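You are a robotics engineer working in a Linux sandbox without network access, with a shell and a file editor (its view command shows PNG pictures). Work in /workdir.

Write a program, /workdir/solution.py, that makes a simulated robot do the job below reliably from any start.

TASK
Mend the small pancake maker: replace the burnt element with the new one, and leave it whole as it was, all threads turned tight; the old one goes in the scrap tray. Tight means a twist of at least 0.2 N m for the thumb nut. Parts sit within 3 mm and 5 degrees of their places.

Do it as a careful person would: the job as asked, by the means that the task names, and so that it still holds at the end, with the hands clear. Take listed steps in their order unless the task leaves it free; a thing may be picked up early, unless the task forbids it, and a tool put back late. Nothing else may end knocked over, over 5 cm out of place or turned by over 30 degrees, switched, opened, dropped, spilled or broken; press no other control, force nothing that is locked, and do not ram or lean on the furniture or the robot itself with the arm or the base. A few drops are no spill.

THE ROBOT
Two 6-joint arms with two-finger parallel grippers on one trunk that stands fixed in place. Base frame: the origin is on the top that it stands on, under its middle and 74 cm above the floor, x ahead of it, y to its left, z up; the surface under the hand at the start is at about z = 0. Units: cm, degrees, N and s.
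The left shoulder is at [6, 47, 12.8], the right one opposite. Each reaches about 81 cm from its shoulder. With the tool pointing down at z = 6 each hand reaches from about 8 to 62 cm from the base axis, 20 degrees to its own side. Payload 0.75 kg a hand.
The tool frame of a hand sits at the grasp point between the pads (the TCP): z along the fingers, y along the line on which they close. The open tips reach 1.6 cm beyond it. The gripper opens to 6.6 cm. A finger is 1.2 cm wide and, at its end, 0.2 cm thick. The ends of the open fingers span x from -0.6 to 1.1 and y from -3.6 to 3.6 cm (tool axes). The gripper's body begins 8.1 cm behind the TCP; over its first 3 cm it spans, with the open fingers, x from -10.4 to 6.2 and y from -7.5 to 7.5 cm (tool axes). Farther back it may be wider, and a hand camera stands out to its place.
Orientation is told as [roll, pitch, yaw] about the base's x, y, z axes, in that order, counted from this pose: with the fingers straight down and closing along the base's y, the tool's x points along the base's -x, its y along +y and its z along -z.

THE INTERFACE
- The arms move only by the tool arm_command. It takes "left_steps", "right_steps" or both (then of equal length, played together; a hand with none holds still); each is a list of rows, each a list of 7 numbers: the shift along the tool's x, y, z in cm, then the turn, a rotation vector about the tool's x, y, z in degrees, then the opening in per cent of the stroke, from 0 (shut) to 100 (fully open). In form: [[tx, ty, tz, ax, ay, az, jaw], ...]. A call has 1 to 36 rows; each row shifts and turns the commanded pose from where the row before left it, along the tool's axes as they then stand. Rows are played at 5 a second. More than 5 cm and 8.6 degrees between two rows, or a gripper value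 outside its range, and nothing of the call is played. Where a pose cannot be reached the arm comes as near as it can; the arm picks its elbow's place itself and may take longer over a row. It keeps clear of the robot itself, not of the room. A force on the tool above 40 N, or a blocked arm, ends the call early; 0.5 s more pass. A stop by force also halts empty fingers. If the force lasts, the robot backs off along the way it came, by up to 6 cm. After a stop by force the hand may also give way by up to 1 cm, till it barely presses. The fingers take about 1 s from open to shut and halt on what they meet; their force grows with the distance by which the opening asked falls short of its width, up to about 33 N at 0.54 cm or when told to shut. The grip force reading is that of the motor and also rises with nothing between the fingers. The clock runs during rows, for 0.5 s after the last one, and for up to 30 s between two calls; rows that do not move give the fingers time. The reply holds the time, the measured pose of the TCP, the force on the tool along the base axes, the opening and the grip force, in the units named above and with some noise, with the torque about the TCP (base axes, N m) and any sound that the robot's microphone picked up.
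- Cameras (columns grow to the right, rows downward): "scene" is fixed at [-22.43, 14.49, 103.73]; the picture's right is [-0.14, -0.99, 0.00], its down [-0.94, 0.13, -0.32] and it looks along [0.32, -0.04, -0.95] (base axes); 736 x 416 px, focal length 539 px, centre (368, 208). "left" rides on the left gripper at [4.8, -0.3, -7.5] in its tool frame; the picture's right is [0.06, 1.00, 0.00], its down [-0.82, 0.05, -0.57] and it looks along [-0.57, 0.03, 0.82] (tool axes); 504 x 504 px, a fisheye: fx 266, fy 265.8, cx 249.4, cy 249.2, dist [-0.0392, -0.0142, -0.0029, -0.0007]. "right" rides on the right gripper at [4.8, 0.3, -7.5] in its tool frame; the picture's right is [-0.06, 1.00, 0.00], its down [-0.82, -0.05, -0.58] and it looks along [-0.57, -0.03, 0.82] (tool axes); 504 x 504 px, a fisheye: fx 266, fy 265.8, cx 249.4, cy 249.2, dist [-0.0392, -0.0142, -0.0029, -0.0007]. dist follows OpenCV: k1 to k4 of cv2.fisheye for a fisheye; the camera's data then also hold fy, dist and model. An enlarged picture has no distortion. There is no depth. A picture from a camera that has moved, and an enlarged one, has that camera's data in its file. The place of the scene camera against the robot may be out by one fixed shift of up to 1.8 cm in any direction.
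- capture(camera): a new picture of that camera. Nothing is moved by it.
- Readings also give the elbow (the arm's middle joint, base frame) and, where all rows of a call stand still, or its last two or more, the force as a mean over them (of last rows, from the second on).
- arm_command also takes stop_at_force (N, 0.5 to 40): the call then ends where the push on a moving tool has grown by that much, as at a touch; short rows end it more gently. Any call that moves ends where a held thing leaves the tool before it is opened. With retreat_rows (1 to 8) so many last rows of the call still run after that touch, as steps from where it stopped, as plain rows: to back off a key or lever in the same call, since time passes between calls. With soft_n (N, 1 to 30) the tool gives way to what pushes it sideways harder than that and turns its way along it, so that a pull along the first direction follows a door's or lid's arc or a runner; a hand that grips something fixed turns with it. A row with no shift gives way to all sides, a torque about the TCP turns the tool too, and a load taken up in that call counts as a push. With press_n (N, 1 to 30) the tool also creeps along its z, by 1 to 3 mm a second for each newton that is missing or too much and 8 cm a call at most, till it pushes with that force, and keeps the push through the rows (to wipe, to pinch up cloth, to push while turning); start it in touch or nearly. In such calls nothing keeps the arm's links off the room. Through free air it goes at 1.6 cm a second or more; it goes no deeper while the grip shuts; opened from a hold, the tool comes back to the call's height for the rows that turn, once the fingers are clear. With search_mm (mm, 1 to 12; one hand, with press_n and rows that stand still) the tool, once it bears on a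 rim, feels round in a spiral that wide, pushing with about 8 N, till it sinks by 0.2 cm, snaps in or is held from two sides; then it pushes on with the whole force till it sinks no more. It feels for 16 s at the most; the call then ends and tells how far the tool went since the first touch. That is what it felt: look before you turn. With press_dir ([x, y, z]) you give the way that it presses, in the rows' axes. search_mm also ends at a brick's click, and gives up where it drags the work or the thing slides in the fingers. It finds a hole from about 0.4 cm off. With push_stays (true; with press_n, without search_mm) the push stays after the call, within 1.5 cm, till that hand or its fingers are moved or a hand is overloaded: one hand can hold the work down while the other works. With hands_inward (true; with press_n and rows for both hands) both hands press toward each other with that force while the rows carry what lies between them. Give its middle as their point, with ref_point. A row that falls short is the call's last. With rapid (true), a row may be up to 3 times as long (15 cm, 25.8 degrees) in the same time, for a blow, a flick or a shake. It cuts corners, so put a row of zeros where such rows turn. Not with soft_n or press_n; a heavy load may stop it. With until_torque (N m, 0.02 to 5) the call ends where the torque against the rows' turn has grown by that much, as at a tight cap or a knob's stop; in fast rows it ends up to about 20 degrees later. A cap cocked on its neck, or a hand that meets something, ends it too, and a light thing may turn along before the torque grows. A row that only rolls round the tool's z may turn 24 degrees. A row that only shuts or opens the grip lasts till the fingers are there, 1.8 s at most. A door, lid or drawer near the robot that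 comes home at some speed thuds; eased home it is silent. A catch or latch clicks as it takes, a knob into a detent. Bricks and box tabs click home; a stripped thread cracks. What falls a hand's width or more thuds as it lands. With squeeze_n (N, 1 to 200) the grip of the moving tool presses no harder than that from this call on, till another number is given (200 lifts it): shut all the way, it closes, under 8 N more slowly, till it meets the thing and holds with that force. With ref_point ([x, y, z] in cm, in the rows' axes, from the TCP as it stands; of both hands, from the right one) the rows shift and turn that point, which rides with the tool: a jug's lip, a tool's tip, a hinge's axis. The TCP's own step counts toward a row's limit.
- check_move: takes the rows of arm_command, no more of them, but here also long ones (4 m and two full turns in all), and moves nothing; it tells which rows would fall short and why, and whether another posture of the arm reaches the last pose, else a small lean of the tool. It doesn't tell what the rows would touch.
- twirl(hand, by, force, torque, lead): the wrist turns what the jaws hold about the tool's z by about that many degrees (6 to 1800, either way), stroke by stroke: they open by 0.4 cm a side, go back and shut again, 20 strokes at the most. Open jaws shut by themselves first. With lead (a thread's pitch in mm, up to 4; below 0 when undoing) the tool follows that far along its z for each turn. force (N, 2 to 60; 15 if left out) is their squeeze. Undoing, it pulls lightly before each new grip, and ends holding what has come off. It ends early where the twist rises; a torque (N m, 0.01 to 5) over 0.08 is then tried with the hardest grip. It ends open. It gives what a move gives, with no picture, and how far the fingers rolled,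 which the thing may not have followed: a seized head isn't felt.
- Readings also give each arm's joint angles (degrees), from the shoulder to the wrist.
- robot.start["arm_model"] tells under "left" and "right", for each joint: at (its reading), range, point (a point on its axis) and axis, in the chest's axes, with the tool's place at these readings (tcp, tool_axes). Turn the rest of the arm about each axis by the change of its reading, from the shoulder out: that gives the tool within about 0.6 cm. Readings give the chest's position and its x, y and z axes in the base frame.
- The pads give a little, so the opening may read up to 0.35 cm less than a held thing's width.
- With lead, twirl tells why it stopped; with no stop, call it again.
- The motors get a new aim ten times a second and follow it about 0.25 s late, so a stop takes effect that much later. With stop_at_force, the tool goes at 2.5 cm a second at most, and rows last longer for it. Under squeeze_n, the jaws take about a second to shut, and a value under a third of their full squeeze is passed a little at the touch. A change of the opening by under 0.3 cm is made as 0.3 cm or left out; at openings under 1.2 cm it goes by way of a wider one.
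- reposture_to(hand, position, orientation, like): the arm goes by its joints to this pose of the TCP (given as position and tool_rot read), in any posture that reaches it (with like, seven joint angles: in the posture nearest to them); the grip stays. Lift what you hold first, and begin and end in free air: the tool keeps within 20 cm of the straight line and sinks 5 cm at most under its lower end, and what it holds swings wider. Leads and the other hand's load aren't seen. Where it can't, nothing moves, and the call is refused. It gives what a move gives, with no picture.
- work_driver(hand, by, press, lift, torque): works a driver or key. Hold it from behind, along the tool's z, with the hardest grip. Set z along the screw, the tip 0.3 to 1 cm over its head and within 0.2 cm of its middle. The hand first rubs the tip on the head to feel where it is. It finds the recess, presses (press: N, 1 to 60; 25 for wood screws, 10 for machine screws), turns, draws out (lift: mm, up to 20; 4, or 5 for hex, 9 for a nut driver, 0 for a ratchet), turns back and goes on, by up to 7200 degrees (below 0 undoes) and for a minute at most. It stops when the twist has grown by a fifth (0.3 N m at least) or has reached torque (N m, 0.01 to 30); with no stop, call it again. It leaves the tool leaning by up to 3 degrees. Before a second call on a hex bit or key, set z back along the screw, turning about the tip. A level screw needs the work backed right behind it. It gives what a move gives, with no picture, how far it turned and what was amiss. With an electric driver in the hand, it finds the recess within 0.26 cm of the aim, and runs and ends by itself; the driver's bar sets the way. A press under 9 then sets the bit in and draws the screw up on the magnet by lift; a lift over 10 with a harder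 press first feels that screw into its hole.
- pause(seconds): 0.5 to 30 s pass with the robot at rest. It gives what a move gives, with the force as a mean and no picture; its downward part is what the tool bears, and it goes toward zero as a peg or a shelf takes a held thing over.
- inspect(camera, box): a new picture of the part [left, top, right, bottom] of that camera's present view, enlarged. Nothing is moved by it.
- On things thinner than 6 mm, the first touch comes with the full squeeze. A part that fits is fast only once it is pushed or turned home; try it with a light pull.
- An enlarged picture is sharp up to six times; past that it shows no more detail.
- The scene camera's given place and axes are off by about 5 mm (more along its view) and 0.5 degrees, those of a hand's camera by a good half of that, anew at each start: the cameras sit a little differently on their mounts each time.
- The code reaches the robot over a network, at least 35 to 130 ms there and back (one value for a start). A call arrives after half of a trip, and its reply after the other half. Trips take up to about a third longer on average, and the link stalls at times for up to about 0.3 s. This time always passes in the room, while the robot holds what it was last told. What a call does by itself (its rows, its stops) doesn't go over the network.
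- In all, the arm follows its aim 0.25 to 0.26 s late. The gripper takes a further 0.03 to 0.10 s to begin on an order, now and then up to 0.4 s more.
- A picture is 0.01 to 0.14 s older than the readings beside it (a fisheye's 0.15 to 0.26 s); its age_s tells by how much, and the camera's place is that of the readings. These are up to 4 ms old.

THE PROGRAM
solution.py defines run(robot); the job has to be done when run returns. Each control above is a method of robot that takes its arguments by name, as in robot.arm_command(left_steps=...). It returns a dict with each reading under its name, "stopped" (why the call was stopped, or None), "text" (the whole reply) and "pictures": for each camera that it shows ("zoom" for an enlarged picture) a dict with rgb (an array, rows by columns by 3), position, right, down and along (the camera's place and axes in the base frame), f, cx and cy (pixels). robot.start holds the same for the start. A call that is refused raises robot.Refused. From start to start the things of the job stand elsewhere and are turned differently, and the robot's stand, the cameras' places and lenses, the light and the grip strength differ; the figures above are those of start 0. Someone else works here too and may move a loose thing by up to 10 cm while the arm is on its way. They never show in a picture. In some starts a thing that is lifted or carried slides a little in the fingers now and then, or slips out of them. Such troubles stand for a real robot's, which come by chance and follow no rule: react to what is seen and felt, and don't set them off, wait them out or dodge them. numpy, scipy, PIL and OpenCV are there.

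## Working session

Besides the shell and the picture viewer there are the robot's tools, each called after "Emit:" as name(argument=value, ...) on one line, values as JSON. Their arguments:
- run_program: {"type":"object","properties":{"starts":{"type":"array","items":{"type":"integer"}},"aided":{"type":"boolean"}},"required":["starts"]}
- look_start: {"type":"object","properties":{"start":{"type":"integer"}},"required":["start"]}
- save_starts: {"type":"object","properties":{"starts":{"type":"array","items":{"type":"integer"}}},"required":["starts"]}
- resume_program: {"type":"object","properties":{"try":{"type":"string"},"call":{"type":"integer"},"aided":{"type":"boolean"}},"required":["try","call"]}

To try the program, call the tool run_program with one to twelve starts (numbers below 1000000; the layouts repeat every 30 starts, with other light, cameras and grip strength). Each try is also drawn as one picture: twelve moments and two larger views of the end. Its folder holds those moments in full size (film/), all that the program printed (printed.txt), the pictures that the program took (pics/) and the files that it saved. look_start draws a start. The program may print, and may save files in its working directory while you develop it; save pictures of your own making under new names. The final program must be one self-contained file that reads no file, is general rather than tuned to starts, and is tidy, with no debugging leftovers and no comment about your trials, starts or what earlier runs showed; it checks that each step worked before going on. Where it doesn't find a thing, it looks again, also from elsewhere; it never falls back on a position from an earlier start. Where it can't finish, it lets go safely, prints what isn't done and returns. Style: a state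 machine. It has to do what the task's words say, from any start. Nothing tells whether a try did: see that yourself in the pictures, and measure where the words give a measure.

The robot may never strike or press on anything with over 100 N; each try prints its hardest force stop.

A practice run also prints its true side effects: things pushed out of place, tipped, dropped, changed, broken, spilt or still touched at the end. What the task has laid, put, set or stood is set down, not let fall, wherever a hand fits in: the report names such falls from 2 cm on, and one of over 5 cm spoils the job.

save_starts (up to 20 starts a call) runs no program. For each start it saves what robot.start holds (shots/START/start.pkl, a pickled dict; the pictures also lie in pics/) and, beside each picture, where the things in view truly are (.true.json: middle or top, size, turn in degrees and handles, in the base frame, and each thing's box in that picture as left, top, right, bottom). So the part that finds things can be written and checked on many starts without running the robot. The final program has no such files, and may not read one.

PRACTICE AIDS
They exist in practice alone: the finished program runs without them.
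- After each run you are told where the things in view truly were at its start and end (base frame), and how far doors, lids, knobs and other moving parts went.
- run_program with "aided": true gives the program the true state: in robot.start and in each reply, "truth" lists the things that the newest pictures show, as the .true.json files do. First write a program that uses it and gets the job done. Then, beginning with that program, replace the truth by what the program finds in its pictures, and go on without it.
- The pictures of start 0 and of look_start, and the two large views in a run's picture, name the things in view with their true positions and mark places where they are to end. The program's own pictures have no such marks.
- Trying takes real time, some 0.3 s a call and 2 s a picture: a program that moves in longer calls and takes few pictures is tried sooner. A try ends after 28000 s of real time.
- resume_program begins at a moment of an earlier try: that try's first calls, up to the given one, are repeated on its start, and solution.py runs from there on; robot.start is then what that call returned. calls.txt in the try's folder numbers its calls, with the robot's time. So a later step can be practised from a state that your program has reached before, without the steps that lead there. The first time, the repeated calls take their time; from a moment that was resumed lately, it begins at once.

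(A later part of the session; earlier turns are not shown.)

```bash
cd /workdir && cat src/p6_job.py
```

```text
# ---------------------------------------------------------------- the job

SURVEY_POSES = [(-4, 13, 18, 30), (0, 14, 12, 75), (3, 11, 12, -20)]
UNCALIBRATED = (2, 2, 1, 4, 4, 6)
ON_THE_SPOT = (0.5, 0.5, 0.25, 0.7, 0.7, 1.5)
NUT_GRASP = pointing_down(0, 0, 2.85)
NUT_OPENING, NUT_TRAVEL = 4.0, 9.7
THREAD, PITCH, FACET = 2180.0, 0.1, 45.0
NUT_TORQUE, TORQUE_PER_DEGREE = 0.36, 0.0125
NUT_IN_HAND = (0.2, 0.2, 0.2, 2, 2, 0.01)
NUT_SUNK = 0.7
NUT_SEARCH = np.array([(0, 0)] * 4 + [aim for aim in ((0.2, 0), (0, 0.2), (-0.2, 0), (0, -0.2)) for _ in range(2)])
NUT_PINCH, NUT_LEANS = pointing_down(0.35, 0, 0.95), (37, 20, 0, -22, -45)
NUT_LOOKOUTS = [(0, 0), (0, 8), (8, 0), (-8, 0), (0, -8), (0, 16)]
PLATE_GRASP = frame((2.3, HANDLE_Y + 0.14, HANDLE_BOTTOM + 2.08), turn((-8, 0, 0)) @ turn((0, 8, 0)) @ DOWN)
HOLES = np.array([[0, STUD_Y, RIM], [0, -STUD_Y, RIM]])
PLATE_SAG, PLATE_LIFT, PLATE_TRAVEL, PLATE_PACE, PLATE_PUSH = 3.0, 3.6, 10.3, 1.0, 0.25
FAR_GRASP, HANDLE_LENGTH = pointing_down(0, -HANDLE_Y, 5.1, 90), 4.4
PLATE_WATCH = pointing_down(1, -13, 14.0)
PLATE_IN_HAND, PLATE_LYING = (0.3, 0.1, 0.25, 6, 6, 2), (1, 0.3, 0.1, 0.2, 0.2, 2)
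ELEMENT_GRASPS = [frame((0, 0, 3.7), turn((0, -lean, 0))) @ flat(0, 0, 0, flip) @ pointing_down(0.35, 0, 1.35)
                  for flip in (0, 180) for lean in (0, 11, 22, -11, -22, 33)]
IN_HAND = (0.4, 0.2, 0.4, 2, 5, 2)
PRESS_FORCES = (31, 36, 40)
RELAY_COST, RETRY_COST, TRUNK_CLEARANCE = 12.0, 8.0, 8.5
MOST_VISITS, MOST_STEPS = 12, 70
STAGES = {"taking the nuts off": ("survey", "plan_places", "undo_nuts", "lift_nuts", "park_nuts"),
          "taking the plate off": ("take_plate_off",),
          "putting the burnt element in the scrap tray": ("scrap_old",),
          "fitting the new element": ("fit_new", "plug_in", "press_home"),
          "putting the plate on": ("put_plate_on",),
          "screwing the nuts on tight": ("set_nuts_on", "tighten_nuts", "check_work")}
TAKEN_UP_AT = {"undo_nuts": "plan_places", "take_plate_off": "plan_places", "plug_in": "fit_new", "check_work": "tighten_nuts"}


def seat(hand):
    """Where a hand's nut sits on the maker."""
    return frame((0, SIDE[hand] * STUD_Y, PLATE_TOP))


def roll_rows(angle, jaw, rise=0.0, step=23.5):
    """Rows that roll a hand that points down anticlockwise, seen from above."""
    count = max(1, math.ceil(abs(angle) / (8.0 if rise else step)))
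    return [[0, 0, -rise / count, 0, 0, -angle / count, jaw]] * count


def about(point, vector):
    """A turn about a point."""
    return frame(point, turn(vector)) @ inverse(frame(point))


def drooping(angle):
    """The plate with its far end hanging lower than the handle by which it is held."""
    return about((0, HANDLE_Y, 4.2), (angle, 0, 0))


def pinches(middle, yaws, leans=NUT_LEANS):
    """The poses of a hand whose fingertips are round a nut, turned and leaning in all these ways."""
    return np.array([frame(middle, turn((0, 0, yaw)) @ turn((0, lean, 0))) @ NUT_PINCH for yaw in yaws for lean in leans])


def upright(pose):
    """The pose stood flat on the table."""
    return flat(*pose[:2, 3], 0, yaw_of(pose))


def facing(pose, yaw=0.0):
    """Of the two poses of a part that is nearly the same when turned half round, the one nearer to a yaw."""
    return pose if abs(wrap(yaw_of(pose) - yaw)) <= 90 else pose @ flat(0, 0, 0, 180)


class Job(Handler):
    """The state machine: each state is a method that does one step, checks it and names the next."""

    def __init__(self, robot):
        super().__init__(robot)
        self.first_shots = [Shot(arm, robot.start["pictures"][hand]) for hand, arm in self.arms.items()]
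        self.maker = self.tray = self.plate_place = None
        self.nuts = {hand: Thing(NUT, NUT_WIDTH, NUT_AREA) for hand in HANDS}
        self.plate = Thing(PLATE, HANDLE_WIDTH, PLATE_AREA)
        self.old, self.new = (Thing(part, BLOCK_WIDTH, ELEMENT_AREA) for part in (OLD, NEW))
        self.threaded = {hand: THREAD for hand in HANDS}
        self.tight = set()
        self.current, self.presses = None, 0
        self.nut_places = {}

    def run(self, state="survey"):
        troubles, visits = (Setback, ValueError, self.robot.Refused), []
        while state and len(visits) < MOST_STEPS and (state == "recover" or visits.count(state) < MOST_VISITS):
            visits.append(state)
            self.current = self.current if state in ("recover", "gather_nuts") else state
            try:
                state = getattr(self, state)()
            except troubles as trouble:
                print(f"{state}: {trouble}")
                state = "recover"
        if state:
            reached = [self.current in states for states in STAGES.values()].index(True)
            print("Not done: " + ", ".join(list(STAGES)[reached:]) + ".")
            for hand in HANDS:
                with suppress(*troubles):
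                    self.put_down_and_withdraw(hand)

    def put_down_and_withdraw(self, hand):
        """Lowers what a hand holds till it bears, lets go and takes the hand clear."""
        arm = self.arms[hand]
        if hand in self.loads:
            self.go({hand: shifted(arm.pose, (2.2 - arm.pose[2, 3]) * UP)}, 0.4, stop_at_force=10)
        self.let_go([hand])
        self.go({hand: arm.eased(raised(arm.pose, 16.0))}, 2.0)

    def recover(self):
        """Frees the empty hands, finds what has been lost, and goes back to the step that was broken off."""
        for hand, thing in list(self.loads.items()):
            if hand in self.threaded and (self.current != "lift_nuts" or not self.arms[hand].holds(thing.width)):
                self.release(hand)
            elif not self.arms[hand].holds(thing.width):
                self.release(hand)
                self.lose(thing, thing.pose)
        empty = [hand for hand in HANDS if hand not in self.loads]
        self.let_go(empty)
        self.go({hand: self.arms[hand].eased(raised(self.arms[hand].pose, TRAVEL_HEIGHT)) for hand in empty}, 2.0)
        for thing in self.lost.difference(self.nuts.values()):
            thing.pose = self.locate(thing.part, thing.pose)
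            self.lost.remove(thing)
        return TAKEN_UP_AT.get(self.current, self.current)

    # ------------------------------------------------------------ looking round

    def survey(self):
        """Finds the maker, and learns from it where the hands and their cameras truly are."""
        scenes = [self.robot.start["pictures"]["scene"]]

        def shoot_from(goals):
            self.move({hand: self.arms[hand].eased(goal) for hand, goal in goals.items()}, 4.5, rest=2, opening=STROKE)
            scenes.append(self.robot.capture(camera="scene")["pictures"]["scene"])
            return [self.shoot(hand) for hand in HANDS]

        shots = shoot_from({hand: pointing_down(14, 17 * SIDE[hand], 20, 0, 25) for hand in HANDS})
        found = best_of(search(shot.view(), MAKER, slack=UNCALIBRATED) for shot in shots)
        maker = facing(upright(found.pose if found else self.locate(MAKER)))
        for x, y, z, yaw in SURVEY_POSES:
            shots += shoot_from({hand: maker @ pointing_down(x, y * SIDE[hand], z, -yaw * SIDE[hand]) for hand in HANDS})
        for arm in self.arms.values():
            self.calibrate_camera([shot for shot in shots if shot.arm is arm])
        for reaches in (WIDE, NEAR):
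            fits = [fit([shot.view()], MAKER, maker, reaches, UNCALIBRATED) for shot in shots]
            sightings = [(shot, found) for shot, found in zip(shots, fits) if found.good]
            if len({shot.arm for shot, _ in sightings}) < 2:
                raise Setback("the maker is not seen well enough")
            maker = self.calibrate_arms(sightings, maker)
        if min(sum(shot.arm is arm for shot, _ in sightings) for arm in self.arms.values()) < 3:
            raise Setback("the maker is not seen well enough")
        self.maker = maker
        views = [shot.view() for shot in shots[:4] + self.first_shots]
        scenes = [View(scene, camera_pose(scene)) for scene in scenes]
        found = best_of(search(scene, MAKER, around(maker, 4), (2, 2, 0.1, 0.1, 0.1, 2)) for scene in scenes[:2])
        for scene in scenes:
            scene.pose = shifted(scene.pose, (maker - found.pose)[:3, 3] if found else 0)
        elsewhere = ~around(maker, 14)
        for thing, part in ((None, TRAY), (self.new, NEW)):
            found = best_of(search(view, part, elsewhere) for view in views[1::2])
            pose = found.pose if found else self.locate(part, region=elsewhere)
            if thing:
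                thing.pose = pose
            else:
                self.tray = upright(pose)
        low = around(maker, 10.5) | around(self.new.pose, 7.5)
        for side in (1, -1):
            low |= around(maker @ frame((0, 12.5 * side, 0)), 5.0)
        self.room = Room(views + scenes + [shot.view() for shot in shots[4:]], low)
        return "plan_places"

    def taken(self, without=None):
        """The discs of the table that the known things stand on."""
        things = [thing for thing in (self.plate, self.old, self.new, *self.nuts.values())
                  if thing is not without and thing.pose is not None and not thing.hand]
        return np.vstack([discs(MAKER_AREA, self.maker), discs(TRAY_AREA, self.tray)]
                         + [discs(thing.area, thing.pose) for thing in things])

    def effort(self, hand, tool):
        """A cost for a hand to work at a pose."""
        lowest = (apply(tool, GRIPPER_BODY[:, :3])[:, 2] - GRIPPER_BODY[:, 3]).min()
        return self.arms[hand].strain(tool) + self.room.crowding(GRIPPER_BODY, tool) + 2 * max(0.0, 6.0 - lowest) ** 2

    def plan_places(self):
        """Chooses free places on the table for the plate and the nuts, leaving one for passing an element on."""
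        self.old.pose = self.maker
        taken = self.taken()
        passing = self.plan_move(self.old, self.tray_places())[2]
        if length((passing - self.tray)[:2, 3]) > 3:
            taken = np.r_[taken, discs(ELEMENT_AREA + [0, 0, 0, 1], passing)]
        start = self.maker @ PLATE_GRASP
        places = np.array([flat(x, y, -HANDLE_BOTTOM, yaw_of(self.maker) + yaw) for x, y in GRID[::3, ::3].reshape(-1, 2)
                           for yaw in range(-120, 121, 15) if y > -5])
        costs = 4 * np.maximum(0, 2.0 - self.room.space(PLATE_AREA, places, taken)) ** 2
        costs += 0.03 * np.linalg.norm((places @ frame((0, -HANDLE_Y, 0)) - self.maker @ frame((0, -HANDLE_Y, 0)))[:, :2, 3], axis=1)
        costs += 0.03 * np.linalg.norm((places @ PLATE_GRASP - start)[:, :2, 3], axis=1)
        near = np.argsort(costs)[:1500]
        costs[near] += [self.effort("left", place @ PLATE_GRASP) for place in places[near]]
        near = near[np.argsort(costs[near])[:24]]
        load = carried(PLATE_AREA, inverse(PLATE_GRASP))
        ways = [self.way("left", start, place @ PLATE_GRASP, PLATE_TRAVEL, load) for place in places[near]]
        best = np.argmin(costs[near] + [cost for _, cost in ways])
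        self.plate_place, route = places[near[best]], ways[best][0]
        swept = np.vstack([discs(load, pose) for a, b in zip(route, route[1:]) for pose in self.arms["left"].between(a, b)[::3]])
        taken = np.r_[taken, discs(PLATE_AREA, self.plate_place), discs(NUT_AREA, self.plate_place @ PLATE_GRASP)]
        for hand in HANDS:
            stud = self.maker @ seat(hand)
            places = np.array([flat(x, y) for x, y in GRID[around(stud, 20)][::2] if SIDE[hand] * (y - stud[1, 3]) > -3])
            costs = 6 * np.maximum(0, 1.2 - self.room.space(NUT_AREA, places, taken)) ** 2
            costs += 0.15 * np.linalg.norm((places - stud)[:, :2, 3], axis=1)
            costs += 0.7 * np.clip(3 - gap_between(discs(NUT_AREA[:1], places), swept), 0, 6)
            near = np.argsort(costs)[:400]
            costs[near] += [self.effort(hand, place @ NUT_GRASP) for place in places[near]]
            self.nut_places[hand] = places[near[costs[near].argmin()]]
        return "undo_nuts"

    def see_maker(self, view, part, others=()):
        """The maker's pose as one hand's camera has it."""
        found = fit([view], part, self.maker, NEAR, ON_THE_SPOT, others)
        if not found.good:
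            found = best_of([fit([view], part, self.maker, WIDE, others=others), search(view, part, around(self.maker, 14))])
        if not found:
            self.maker = facing(upright(self.locate(part, self.maker)))
            raise Setback("the maker was not where it had been")
        moved = length((found.pose - self.maker)[:2, 3])
        self.maker = facing(upright(found.pose))
        if moved > 1.5:
            raise Setback("the maker has moved")
        return facing(found.pose)

    # ------------------------------------------------------------ the nuts

    def roll_range(self, hands):
        """The yaws between which these hands can roll side by side."""
        ends = [sorted(yaw_of(arm.pose @ frame(axes=DOWN)) + (limit - arm.joints[5]) * np.sign(arm.axes[5, 2])
                       for limit in (-168, 168)) for arm in map(self.arms.get, hands)]
        return max(-120, *[low for low, _ in ends]), min(120, *[high for _, high in ends])

    def nut_on_stud(self, hand, maker):
        return maker @ seat(hand) @ frame((0, 0, PITCH * (THREAD - np.clip(self.threaded[hand], 0, THREAD)) / 360))

    def see_nuts(self, hands):
        """Brings the open hands over the nuts on the maker; gives each nut's height over its seat."""
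        self.travel({hand: backed_off(self.maker @ seat(hand) @ NUT_GRASP, 3.3) for hand in hands}, rest=2, opening=STROKE)
        heights = {}
        for hand in hands:
            view = self.look(hand)
            maker = self.see_maker(view, LIDDED, [(NUT, self.nut_on_stud(own, self.maker)) for own in self.threaded])
            found = fit([view], NUT, self.nut_on_stud(hand, maker), CLOSE, (0.15, 0.15, 0.3, 0.5, 0.5, 0.01))
            if not found.good:
                del self.threaded[hand]
                self.lose(self.nuts[hand], maker @ seat(hand))
                raise Setback("a nut is not on its stud")
            heights[hand] = (inverse(maker @ seat(hand)) @ found.pose)[2, 3]
            self.nuts[hand].pose = flat(*found.pose[:2, 3], self.nut_on_stud(hand, maker)[2, 3])
        return heights

    def reach_for_nuts(self, hands, yaw=0.0):
        """Lowers the open fingers round the nuts; gives the poses that the hands are to have."""
        grasps = {hand: self.nuts[hand].pose @ flat(0, 0, 0, yaw) @ NUT_GRASP for hand in hands}
        self.move({hand: backed_off(grasp, 2.4) for hand, grasp in grasps.items()}, 3.0, opening=NUT_OPENING + 0.5)
        self.move({hand: backed_off(grasp, 0.8) for hand, grasp in grasps.items()}, 0.8)
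        self.move(grasps, 0.4, opening=NUT_OPENING)
        return grasps

    def take_nuts(self, hands):
        self.take({hand: self.nuts[hand] for hand in hands}, squeeze_n=200)

    def stroke(self, grasps, angle, back, drifts):
        """Rolls the hands that hold the nuts by an angle, anticlockwise if positive, then opens and rolls them back."""
< truncated lines 275-565 >
...t, NEAR, others=others)
        if not found.good or found.share < 0.72:
            found = best_of([found, fit([view], thing.part, last, WIDE, others=others), search(view, thing.part, around(last, 14))])
        thing.pose = found.pose if found else self.locate(thing.part, last)
        if thing is self.plate:
            thing.pose = facing(thing.pose, yaw_of(last))
        return view if found else None

    def find_again(self, hand, thing, others=()):
        """Sees a thing from the hand that is about to take it; it is a setback if it is not about where it was."""
        last = thing.pose
        view = self.spot(hand, thing, others)
        change = inverse(last) @ thing.pose
        if not view or length(apply(change, thing.part.middle) - thing.part.middle) > 2.0 or length(turn_of(change[:3, :3])) > 15:
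            raise Setback(thing.part.name + " is not where it was")
        return view

    def lift_plate(self):
        """Takes the plate deep by its handle with the left hand; the right one helps at the far end to draw it off the studs."""
        arm, plate, under = self.arms["left"], self.plate, [(BASE, self.maker)]
        plate.pose = min((plate.pose, plate.pose @ flat(0, 0, 0, 180)),
                         key=lambda pose: self.effort("left", pose @ PLATE_GRASP) + abs(wrap(yaw_of(pose) - yaw_of(self.maker))))
        helpers = ["right"] if length((plate.pose - self.maker)[:2, 3]) < 3 else []
        hovers = {"left": backed_off(plate.pose @ PLATE_GRASP, 5.8)}
        hovers.update({hand: backed_off(plate.pose @ FAR_GRASP, 5.0) for hand in helpers})
        self.travel(hovers, rest=2, opening=STROKE)
        last = plate.pose
        try:
            view = self.find_again("left", plate, under)
        finally:
            if helpers and tilt_of(plate.pose) < 3 and abs(plate.pose[2, 3]) < 0.5:
                self.maker = facing(upright(plate.pose), yaw_of(last))
        for level in (0.0, -HANDLE_BOTTOM):
            if tilt_of(plate.pose) < 5 and abs(plate.pose[2, 3] - level) < 1.2:
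                plate.pose = fit([view], PLATE, shifted(upright(plate.pose), level * UP), NEAR, PLATE_LYING, under).pose
        far = {hand: (best_of([fit([self.look(hand)], PLATE, plate.pose, NEAR, ON_THE_SPOT, under)]) or plate).pose @ FAR_GRASP
               for hand in helpers}
        grasp = raised(plate.pose @ PLATE_GRASP, 1.9)
        beside = shifted(grasp, plate.pose[:3, 0])
        self.move({hand: [backed_off(pose, 2.4), pose] for hand, pose in far.items()}, 1.0)
        self.settle({"left": shifted(beside, 3.2 * UP)}, 0.15, opening=HANDLE_WIDTH + 1.2)
        self.move({"left": shifted(beside, 0.35 * UP)}, 1.0)
        self.move({"left": [shifted(grasp, 0.35 * UP), grasp]}, 0.3, rest=2)
        self.grip(["left"], HANDLE_WIDTH + 0.6)
        self.nudge({"left": -PLATE_PUSH * UP})
        self.take({"left": plate}, squeeze_n=200)
        self.check_hold("left", PLATE_LYING, under)
        self.grip(helpers, 0)
        if not all(self.arms[hand].holds(HANDLE_LENGTH) for hand in helpers):
            self.let_go(HANDS)
            raise Setback("the fingers did not close on the plate's far handle")
        lying = arm.pose @ plate.grip
        plate.grip = plate.grip @ drooping(PLATE_SAG)
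        for height, pace in ((0.6, 0.2), (3.3, 0.4)):
            lifts = {hand: shifted(pose, height * UP) for hand, pose in far.items()}
            self.move({"left": self.tool_for("left", shifted(lying, height * UP)), **lifts}, pace, rest=2)
        self.let_go(helpers)
        self.back_off(helpers)

    def take_plate(self):
        """Has the plate level in the left hand, high enough to be carried."""
        if not self.plate.hand:
            self.lift_plate()
        for _ in range(3):
            self.check_hold("left", PLATE_IN_HAND, [(BASE, self.maker)], part=PLATE_HELD)
            held = self.arms["left"].pose @ self.plate.grip
            level = flat(*apply(held, PLATE.middle)[:2], max(held[2, 3], PLATE_LIFT), yaw_of(held))
            self.move({"left": self.tool_for("left", level)}, 0.8, rest=2)
            if tilt_of(held) < 2.0:
                break

    def take_plate_off(self):
        """Lifts the plate off the studs and lays it aside."""
        self.plate.pose = self.maker if self.plate.pose is None else self.plate.pose
        self.take_plate()
        self.old.pose = self.maker
        self.travel({"left": self.tool_for("left", shifted(self.plate_place, 1.5 * UP))}, PLATE_TRAVEL, PLATE_PACE, rest=2)
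        self.check_hold("left", PLATE_IN_HAND, part=PLATE_HELD)
        self.lay_plate(self.plate_place)
        return "scrap_old"

    def lay_plate(self, place):
        """Lets the plate down till it bears, takes its weight off the wrist and lets go."""
        self.move({"left": [raised(self.tool_for("left", pose), 2.0) for pose in (place, place @ drooping(PLATE_SAG))]}, 0.4)
        self.let_go(["left"])
        beside = shifted(self.arms["left"].pose, 0.6 * place[:3, 0] + 0.2 * UP)
        self.move({"left": [beside, self.arms["left"].eased(shifted(beside, 4.0 * UP))]}, 2.0, rest=0)
        self.plate.pose = place

    def watch_plate(self, makers, views=None):
        """Sees from both hands how the held plate lies to the maker, which each of them has seen before."""
        views = views or {hand: self.look(hand) for hand in HANDS}
        views["right"].pose = makers["left"] @ inverse(makers["right"]) @ views["right"].pose
        tool = views["left"].tool
        found = fit(list(views.values()), PLATE_HELD, tool @ self.plate.grip, NEAR, PLATE_IN_HAND, [(BASE, makers["left"])])
        if not found.good or not self.arms["left"].holds(HANDLE_WIDTH):
            raise Setback("the plate is not seen over the maker")
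        self.plate.grip = inverse(tool) @ found.pose
        return apply(inverse(makers["left"]) @ found.pose, HOLES) - HOLES

    def put_plate_on(self):
        """Brings the plate back and lets its holes down over the studs, while the right hand watches the far one."""
        self.take_plate()
        self.travel({"left": self.tool_for("left", self.maker @ frame((2.0, 0, PLATE_LIFT))), "right": self.maker @ PLATE_WATCH},
                    PLATE_TRAVEL, PLATE_PACE, rest=2)
        views = {hand: self.look(hand) for hand in HANDS}
        held = views["left"].tool @ self.plate.grip
        makers = {hand: self.see_maker(views[hand], BASE, [(PLATE, held)]) for hand in HANDS[::-1]}
        maker = makers["left"]
        self.watch_plate(makers, views)
        for heights in [(2.3, 1.8)] + [(1.7,)] * 4:
            for height in heights:
                self.move({"left": self.tool_for("left", shifted(maker, height * UP))}, 0.4, rest=2)
                self.watch_plate(makers)
            self.let_down("left", maker, (1.5, 1.2, 0.8))
            if self.watch_plate(makers)[:, 2].max() < 1.1:
                self.plate_place = maker
                self.lay_plate(maker)
                return "set_nuts_on"
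        raise Setback("the plate does not go over the studs")

    # ------------------------------------------------------------ the elements

    def fetch_element(self, thing, goals):
        """Has an element in a hand, clear of where it lay; gives that hand and the place to take the element to."""
        hand, grasp, place = self.plan_move(thing, goals)
        if not thing.hand:
            arm, others = self.arms[hand], [(BASE, self.maker)]
            hover = arm.eased(backed_off(thing.pose @ grasp, 6.0))
            self.travel({hand: hover}, rest=2, opening=STROKE)
            view = self.find_again(hand, thing, others)
            thing.tried.append((hand, grasp))
            self.settle({hand: backed_off(thing.pose @ grasp, 2.8)}, 0.15, opening=BLOCK_WIDTH + 1.4, rest=2)
            found = fit([view, self.look(hand)], thing.part, thing.pose, CLOSE, others=others)
            if not found.good:
                raise Setback(thing.part.name + " is not where it was")
            thing.pose = found.pose
            self.settle({hand: thing.pose @ grasp}, pace=1.0)
            self.take({hand: thing}, squeeze_n=200)
            self.move({hand: [shifted(arm.pose, 1.6 * UP), arm.eased(shifted(arm.pose, 3.0 * UP))]}, 0.6, rest=2)
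            thing.tried.clear()
        self.check_hold(hand, IN_HAND, [(BASE, self.maker)])
        return hand, place

    def lay_element(self, hand, place):
        """Sets the element in a hand down on its pins."""
        self.travel({hand: self.tool_for(hand, shifted(place, 1.0 * UP))}, 10.0, 3.0, rest=2)
        self.check_hold(hand, IN_HAND)
        self.move({hand: self.tool_for(hand, shifted(place, -0.1 * UP))}, 0.5)
        self.let_go([hand])
        self.back_off([hand], 5.0)

    def in_tray(self, element):
        ring = apply(inverse(self.tray) @ element, (0, 0, RING_Z))
        return np.abs(ring[:2]).max() < 3.2 and ring[2] < 3.8

    def see_tray(self, hand):
        """Sees, from over the tray, whether it is still there."""
        view = self.look(hand)
        others = [(OLD, view.tool @ self.old.grip)]
        found = fit([view], TRAY, self.tray, NEAR, others=others)
        if found.share < 0.7 or found.count < 12:
            found = search(view, TRAY, around(self.tray, 14))
        last, self.tray = self.tray, upright(found.pose if found else self.locate(TRAY, self.tray))
        if length((self.tray - last)[:2, 3]) > 2.0:
            raise Setback("the scrap tray has moved")

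    def scrap_old(self):
        """Pulls the burnt element and brings it to the tray, by way of the table if one hand can't reach both."""
        if not self.old.hand and self.in_tray(self.old.pose):
            return "fit_new"
        hand, place = self.fetch_element(self.old, self.tray_places())
        if self.in_tray(place):
            self.travel({hand: self.arms[hand].eased(raised(self.tool_for(hand, place), 12.0))}, 10.0, 3.0, rest=2)
            self.see_tray(hand)
        self.lay_element(hand, place)
        if self.in_tray(place):
            self.spot(hand, self.old)
        return "scrap_old"

    def fit_new(self):
        """Brings the new element to the maker, by way of the table if one hand can't reach both."""
        hand, place = self.fetch_element(self.new, [self.maker])
        if length((place - self.maker)[:2, 3]) < 3:
            return "plug_in"
        self.lay_element(hand, place)
        return "fit_new"

    def plug_in(self):
        """Lines the new element's pins up with the socket, lets them in and lets go."""
        hand = self.new.hand
        if not hand:
            return "fit_new"
        self.heard = ""
        self.travel({hand: self.tool_for(hand, shifted(self.maker, 3.0 * UP))}, 10.5, 3.0, rest=2)
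        for height in (2.2, 1.7, 1.4):
            view = self.look(hand)
            home = self.see_maker(view, BASE, [(NEW, view.tool @ self.new.grip)])
            self.check_hold(hand, (0.2, 0.1, 0.2, 1, 3, 1), [(BASE, self.maker)], view, NEW_INSIDE)
            self.move({hand: self.tool_for(hand, shifted(home, height * UP))}, 0.4, rest=2)
        if not self.let_down(hand, home, (1.0, 0.6)) and not self.feel_way(hand, home, 0.7):
            raise Setback("the pins do not go into the socket")
        self.let_down(hand, home, (0.3,))
        self.let_go([hand])
        self.back_off([hand], 3.5)
        return "press_home"

    def press_home(self):
        """Presses on the element's block with the fingertips till it is heard to snap in, harder at each try."""
        presses = [(hand, pointing_down(0.35, 0, 6.5, yaw)) for hand in HANDS for yaw in (0, 180)]
        hand, press = min(presses, key=lambda way: self.effort(way[0], self.maker @ way[1]) - self.arms[way[0]].stretch(self.maker @ way[1])
                          + 0.02 * length(turn_of((inverse(self.arms[way[0]].pose) @ self.maker @ way[1])[:3, :3])))
        arm = self.arms[hand]
        self.travel({hand: self.maker @ backed_off(press, 2.0)}, rest=2, opening=STROKE)
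        view = self.look(hand)
        maker = self.see_maker(view, BASE, [(NEW, self.maker)])
        found = fit([view], NEW_INSIDE, shifted(maker, 0.1 * UP), CLOSE, (0.1, 0.1, 0.3, 2, 2, 2), [(BASE, maker)])
        if not found.good or (inverse(maker) @ found.pose)[2, 3] > 0.8:
            self.spot(hand, self.new, [(BASE, maker)])
            if length((self.new.pose - maker)[:3, 3]) > 0.8:
                return "fit_new"
        if "snap" in self.heard:
            self.back_off([hand])
            return "put_plate_on"
        force = PRESS_FORCES[min(self.presses, len(PRESS_FORCES) - 1)]
        self.presses += 1
        self.move({hand: maker @ backed_off(press, 1.2)}, 1.0, opening=2.0, rest=3)
        self.move({hand: maker @ press}, 0.3)
        for _ in range(8):
            stopped = self.go({hand: shifted(arm.pose, -0.03 * np.clip(force - arm.force[2], 4, 16) * UP)}, 0.2, rest=2)
            if stopped or "snap" in self.heard or arm.force[2] > force - 1:
                break
        return "press_home"

    def tray_places(self):
        return [self.tray @ flat(0, 0, TRAY_FLOOR, yaw) @ ON_ITS_PINS for yaw in range(0, 360, 30)]

    def plan_move(self, thing, goals):
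        """The hand, the grasp and the place for an element's next move: to a goal, or to where the other hand can take it on."""
        def efforts(hand, poses, grasps=ELEMENT_GRASPS):
            return np.array([[self.effort(hand, pose @ grasp) for grasp in grasps] for pose in poses])

        spots = np.array([flat(x, y) for x, y in GRID[::2, ::2].reshape(-1, 2)
                          if x > TRUNK_CLEARANCE and all(length(arm.shoulder[:2] - (x, y)) < 62 for arm in self.arms.values())])
        cramp = 4 * np.maximum(0, 2.0 - self.room.space(ELEMENT_AREA, spots, self.taken(thing))) ** 2
        roomy = np.argsort(cramp + 0.02 * np.abs(spots[:, 1, 3]))[:30]
        stops = [spot @ flat(0, 0, 0, yaw) @ ON_ITS_PINS for spot in spots[roomy] for yaw in range(0, 360, 45)]
        plans = []
        for hand in [thing.hand] if thing.hand else HANDS:
            grasps = [inverse(thing.grip)] if thing.hand else ELEMENT_GRASPS
            failures = [sum(who == hand and how is grasp for who, how in thing.tried) for grasp in grasps]
            taking = 0 if thing.hand else efforts(hand, [thing.pose]) + RETRY_COST * np.array(failures)
            handing_on = (efforts(other(hand), stops) + efforts(other(hand), goals).min(axis=0)).min(axis=1)
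            extra = np.r_[np.zeros(len(goals)), RELAY_COST + handing_on + np.repeat(cramp[roomy], 8)]
            costs = taking + efforts(hand, goals + stops, grasps) + extra[:, None]
            place, grasp = np.unravel_index(costs.argmin(), costs.shape)
            plans.append((costs.min(), hand, grasps[grasp], (goals + stops)[place]))
        return min(plans, key=lambda plan: plan[0])[1:]


def run(robot):
    Job(robot).run()
```

```bash
cd /workdir && grep -n -A60 "INJECTED ('plug_in'" runs/052_start13/log.txt | cut -c1-190 | head -75; echo ======; grep -n -A40 "INJECTED ('scrap_old', 'right'" runs/052_start0/log.txt | cut -c1-190 | head -60
```

```text
113:INJECTED ('plug_in', 'left') 8 13 [ 25.72  11.19   9.72  -2.75 -10.74  -1.53]
114-plug_in: a move was stopped: injected slip
115-== recover at call 167 t 318 real 497
116-      TRUE well plate [13.2, 25.1, 0.9] yaw -150.0 tilt 0 
117-      TRUE new element [23.1, 9.0, 3.3] yaw -90.0 tilt 13 
118-      TRUE thumb nut [28.1, 41.4, 1.1] yaw 112.0 tilt 0 
119-      TRUE thumb nut [34.2, -0.9, 1.1] yaw 10.0 tilt 0 
120-      TRUE scrap tray [37.0, -16.5, 1.8] yaw -90.0 tilt 0 
121-      TRUE small pancake maker [26.5, 11.2, 2.9] yaw -90.0 tilt 0 
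122-      TRUE burnt element [36.9, -16.9, 1.9] yaw 1.0 tilt 22 
123-   (172) search NEW: none
124-   (174) search NEW: none
125-   (176) search NEW: none
126-   (179) search NEW: none
127-   (181) search NEW: none
128-   (184) search NEW: [21.65  7.62 -0.56 -6.94  7.05  0.61] mid [22.08  8.06  2.99] share 0.69 n 127
129-== fit_new at call 184 t 348 real 543
130-plan left [0.35 0.   5.05 0.   0.   0.  ] [25.9  11.23  0.    0.    0.   -0.94]
131-   (186) fit NEW: [21.56  7.55 -0.31 -1.1  12.61  3.33] mid [22.34  7.64  3.2 ] share 0.08 n 21 BAD
132-   (186) fit NEW: [22.    8.91  0.32 -8.89 11.3  -1.3 ] mid [22.71  9.45  3.8 ] share 0.36 n 92 BAD
133-   (186) search NEW: none
134-   (188) search NEW: none
135-   (190) search NEW: none
136-   (192) search NEW: none
137-   (195) search NEW: none
138-   (197) search NEW: none
139-   (199) search NEW: none
140-   (202) search NEW: none
141-   (205) search NEW: [21.84  9.54 -0.17 -7.2  10.53  2.29] mid [22.49 10.    3.34] share 0.55 n 142
142-fit_new: the new element is not where it was
143-== recover at call 205 t 395 real 605
144-      TRUE well plate [13.2, 25.1, 0.9] yaw -150.0 tilt 0 
145-      TRUE new element [23.1, 9.0, 3.3] yaw -90.0 tilt 13 
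146-      TRUE thumb nut [28.1, 41.4, 1.1] yaw 112.0 tilt 0 
147-      TRUE thumb nut [34.2, -0.9, 1.1] yaw 10.0 tilt 0 
148-      TRUE scrap tray [37.0, -16.5, 1.8] yaw -90.0 tilt 0 
149-      TRUE small pancake maker [26.5, 11.2, 2.9] yaw -90.0 tilt 0 
150-      TRUE burnt element [36.9, -16.9, 1.9] yaw 1.0 tilt 22 
151-== fit_new at call 208 t 398 real 608
152-plan left [0.35 0.   5.05 0.   0.   0.  ] [25.9  11.23  0.    0.    0.   -0.94]
153-   (211) fit NEW: [ 21.85   8.72   0.14 -10.59  12.32   0.55] mid [22.61  9.38  3.6 ] share 0.34 n 80 BAD
154-   (211) fit NEW: [ 21.86   8.74   0.12 -10.28  12.1    0.61] mid [22.61  9.38  3.59] share 0.35 n 83 BAD
155-   (211) search NEW: none
156-   (213) search NEW: none
157-   (215) search NEW: none
158-   (217) search NEW: none
159-   (220) search NEW: none
160-   (222) search NEW: none
161-   (225) search NEW: none
162-   (228) search NEW: none
163-   (231) search NEW: [21.71  8.27 -0.06 -5.4   7.27  1.09] mid [22.16  8.61  3.49] share 0.70 n 129
164-fit_new: the new element is not where it was
165-== recover at call 231 t 449 real 668
166-      TRUE well plate [13.2, 25.1, 0.9] yaw -150.0 tilt 0 
167-      TRUE new element [23.1, 9.0, 3.3] yaw -90.0 tilt 13 
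168-      TRUE thumb nut [28.1, 41.4, 1.1] yaw 112.0 tilt 0 
169-      TRUE thumb nut [34.2, -0.9, 1.1] yaw 10.0 tilt 0 
170-      TRUE scrap tray [37.0, -16.5, 1.8] yaw -90.0 tilt 0 
171-      TRUE small pancake maker [26.5, 11.2, 2.9] yaw -90.0 tilt 0 
172-      TRUE burnt element [36.9, -16.9, 1.9] yaw 1.0 tilt 22 
173-== fit_new at call 234 t 453 real 673
======
80:INJECTED ('scrap_old', 'right') 9 15 [ 34.78 -13.9   12.04 -14.63   4.56 153.99]
81-scrap_old: a move was stopped: injected slip
82-== recover at call 119 t 227 real 355
83-      TRUE well plate [12.6, 24.0, 0.9] yaw -135.0 tilt 0 
84-      TRUE new element [0.6, -13.9, 1.5] yaw -58.0 tilt 22 
85-      TRUE thumb nut [34.9, -1.0, 1.1] yaw -24.0 tilt 0 
86-      TRUE small pancake maker [26.5, 11.1, 2.9] yaw -90.0 tilt 0 
87-      TRUE scrap tray [36.9, -16.5, 1.8] yaw -90.0 tilt 0 
88-      TRUE burnt element [31.7, -10.9, 2.1] yaw -128.0 tilt 29 
89-   (124) search OLD: none
90-   (126) search OLD: [ 32.5  -12.23  -0.68 -13.14 -25.6  -37.16] mid [ 31.32 -11.     2.49] share 0.94 n 268
91-== scrap_old at call 126 t 240 real 371
92-plan right [0.35 0.   5.05 0.   0.   0.  ] [ 38.3  -16.78  -0.96 -34.32   0.04 176.55]
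93-   (128) fit OLD: [ 32.62 -12.44  -0.43 -13.03 -26.1  -36.47] mid [ 31.4  -11.22   2.73] share 0.84 n 215
94-   (133) fit OLD: [ 32.61 -12.45  -0.42 -13.09 -26.24 -36.58] mid [ 31.39 -11.22   2.74] share 0.81 n 398
95-   [137 259.3] arm_command 4 {} r:[31.3, -9.5, 5.5] F[-0.9, -1.0, 4.4] M[-0.05, 0.14, -0.01] o5.58 stopped in row 2 (right hand): the force on the tool passed its limit at 40 N (the readi
96-scrap_old: a move was stopped: stopped in row 2 (right hand): the force on the tool passed its limit at 40 N (the readings are from after the stop); the commanded pose is now the measured
97-== recover at call 137 t 259 real 394
98-      TRUE well plate [12.6, 24.0, 0.9] yaw -135.0 tilt 0 
99-      TRUE new element [0.6, -13.9, 1.5] yaw -58.0 tilt 22 
100-      TRUE thumb nut [34.9, -1.0, 1.1] yaw -24.0 tilt 0 
101-      TRUE small pancake maker [26.5, 11.1, 2.9] yaw -90.0 tilt 0 
102-      TRUE scrap tray [37.0, -16.6, 1.8] yaw -90.0 tilt 0 
103-      TRUE burnt element [31.8, -10.9, 2.1] yaw -129.0 tilt 29 
104-== scrap_old at call 140 t 262 real 399
105-plan right [ -0.35   0.     5.05   0.     0.   180.  ] [ 38.3  -16.78  -0.96 -34.32   0.04 176.55]
106-   (142) fit OLD: [ 32.47 -12.43  -0.62 -12.82 -26.41 -35.86] mid [ 31.23 -11.22   2.53] share 0.85 n 222
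107-   (144) fit OLD: [ 32.45 -12.44  -0.63 -12.9  -26.34 -35.94] mid [ 31.21 -11.22   2.53] share 0.81 n 405
108-   [146 275.4] arm_command 4 {} r:[30.5, -9.19, 5.13] F[-0.7, -1.1, 3.9] M[-0.06, 0.09, -0.02] o5.61 stopped in row 4 (right hand): the force on the tool passed its limit at 46 N (the re
109-scrap_old: a move was stopped: stopped in row 4 (right hand): the force on the tool passed its limit at 46 N (the readings are from after the stop); the commanded pose is now the measure
110-== recover at call 146 t 275 real 418
111-      TRUE well plate [12.6, 24.0, 0.9] yaw -135.0 tilt 0 
112-      TRUE new element [0.6, -13.9, 1.5] yaw -58.0 tilt 22 
113-      TRUE thumb nut [34.9, -1.0, 1.1] yaw -24.0 tilt 0 
114-      TRUE small pancake maker [26.5, 11.1, 2.9] yaw -90.0 tilt 0 
115-      TRUE scrap tray [37.0, -16.7, 1.8] yaw -89.0 tilt 0 
116-      TRUE burnt element [31.6, -11.1, 2.1] yaw -128.0 tilt 29 
117-== scrap_old at call 149 t 278 real 423
118-plan right [ -0.09   0.     5.09  17.25   0.   179.17] [ 38.3  -16.78  -0.96 -34.32   0.04 176.55]
119-   (151) fit OLD: [ 32.27 -12.55  -0.6  -12.55 -26.83 -35.17] mid [ 30.99 -11.36   2.55] share 0.79 n 208
120-   (154) fit OLD: [ 32.25 -12.59  -0.6  -12.64 -26.76 -35.26] mid [ 30.97 -11.39   2.54] share 0.77 n 391
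```

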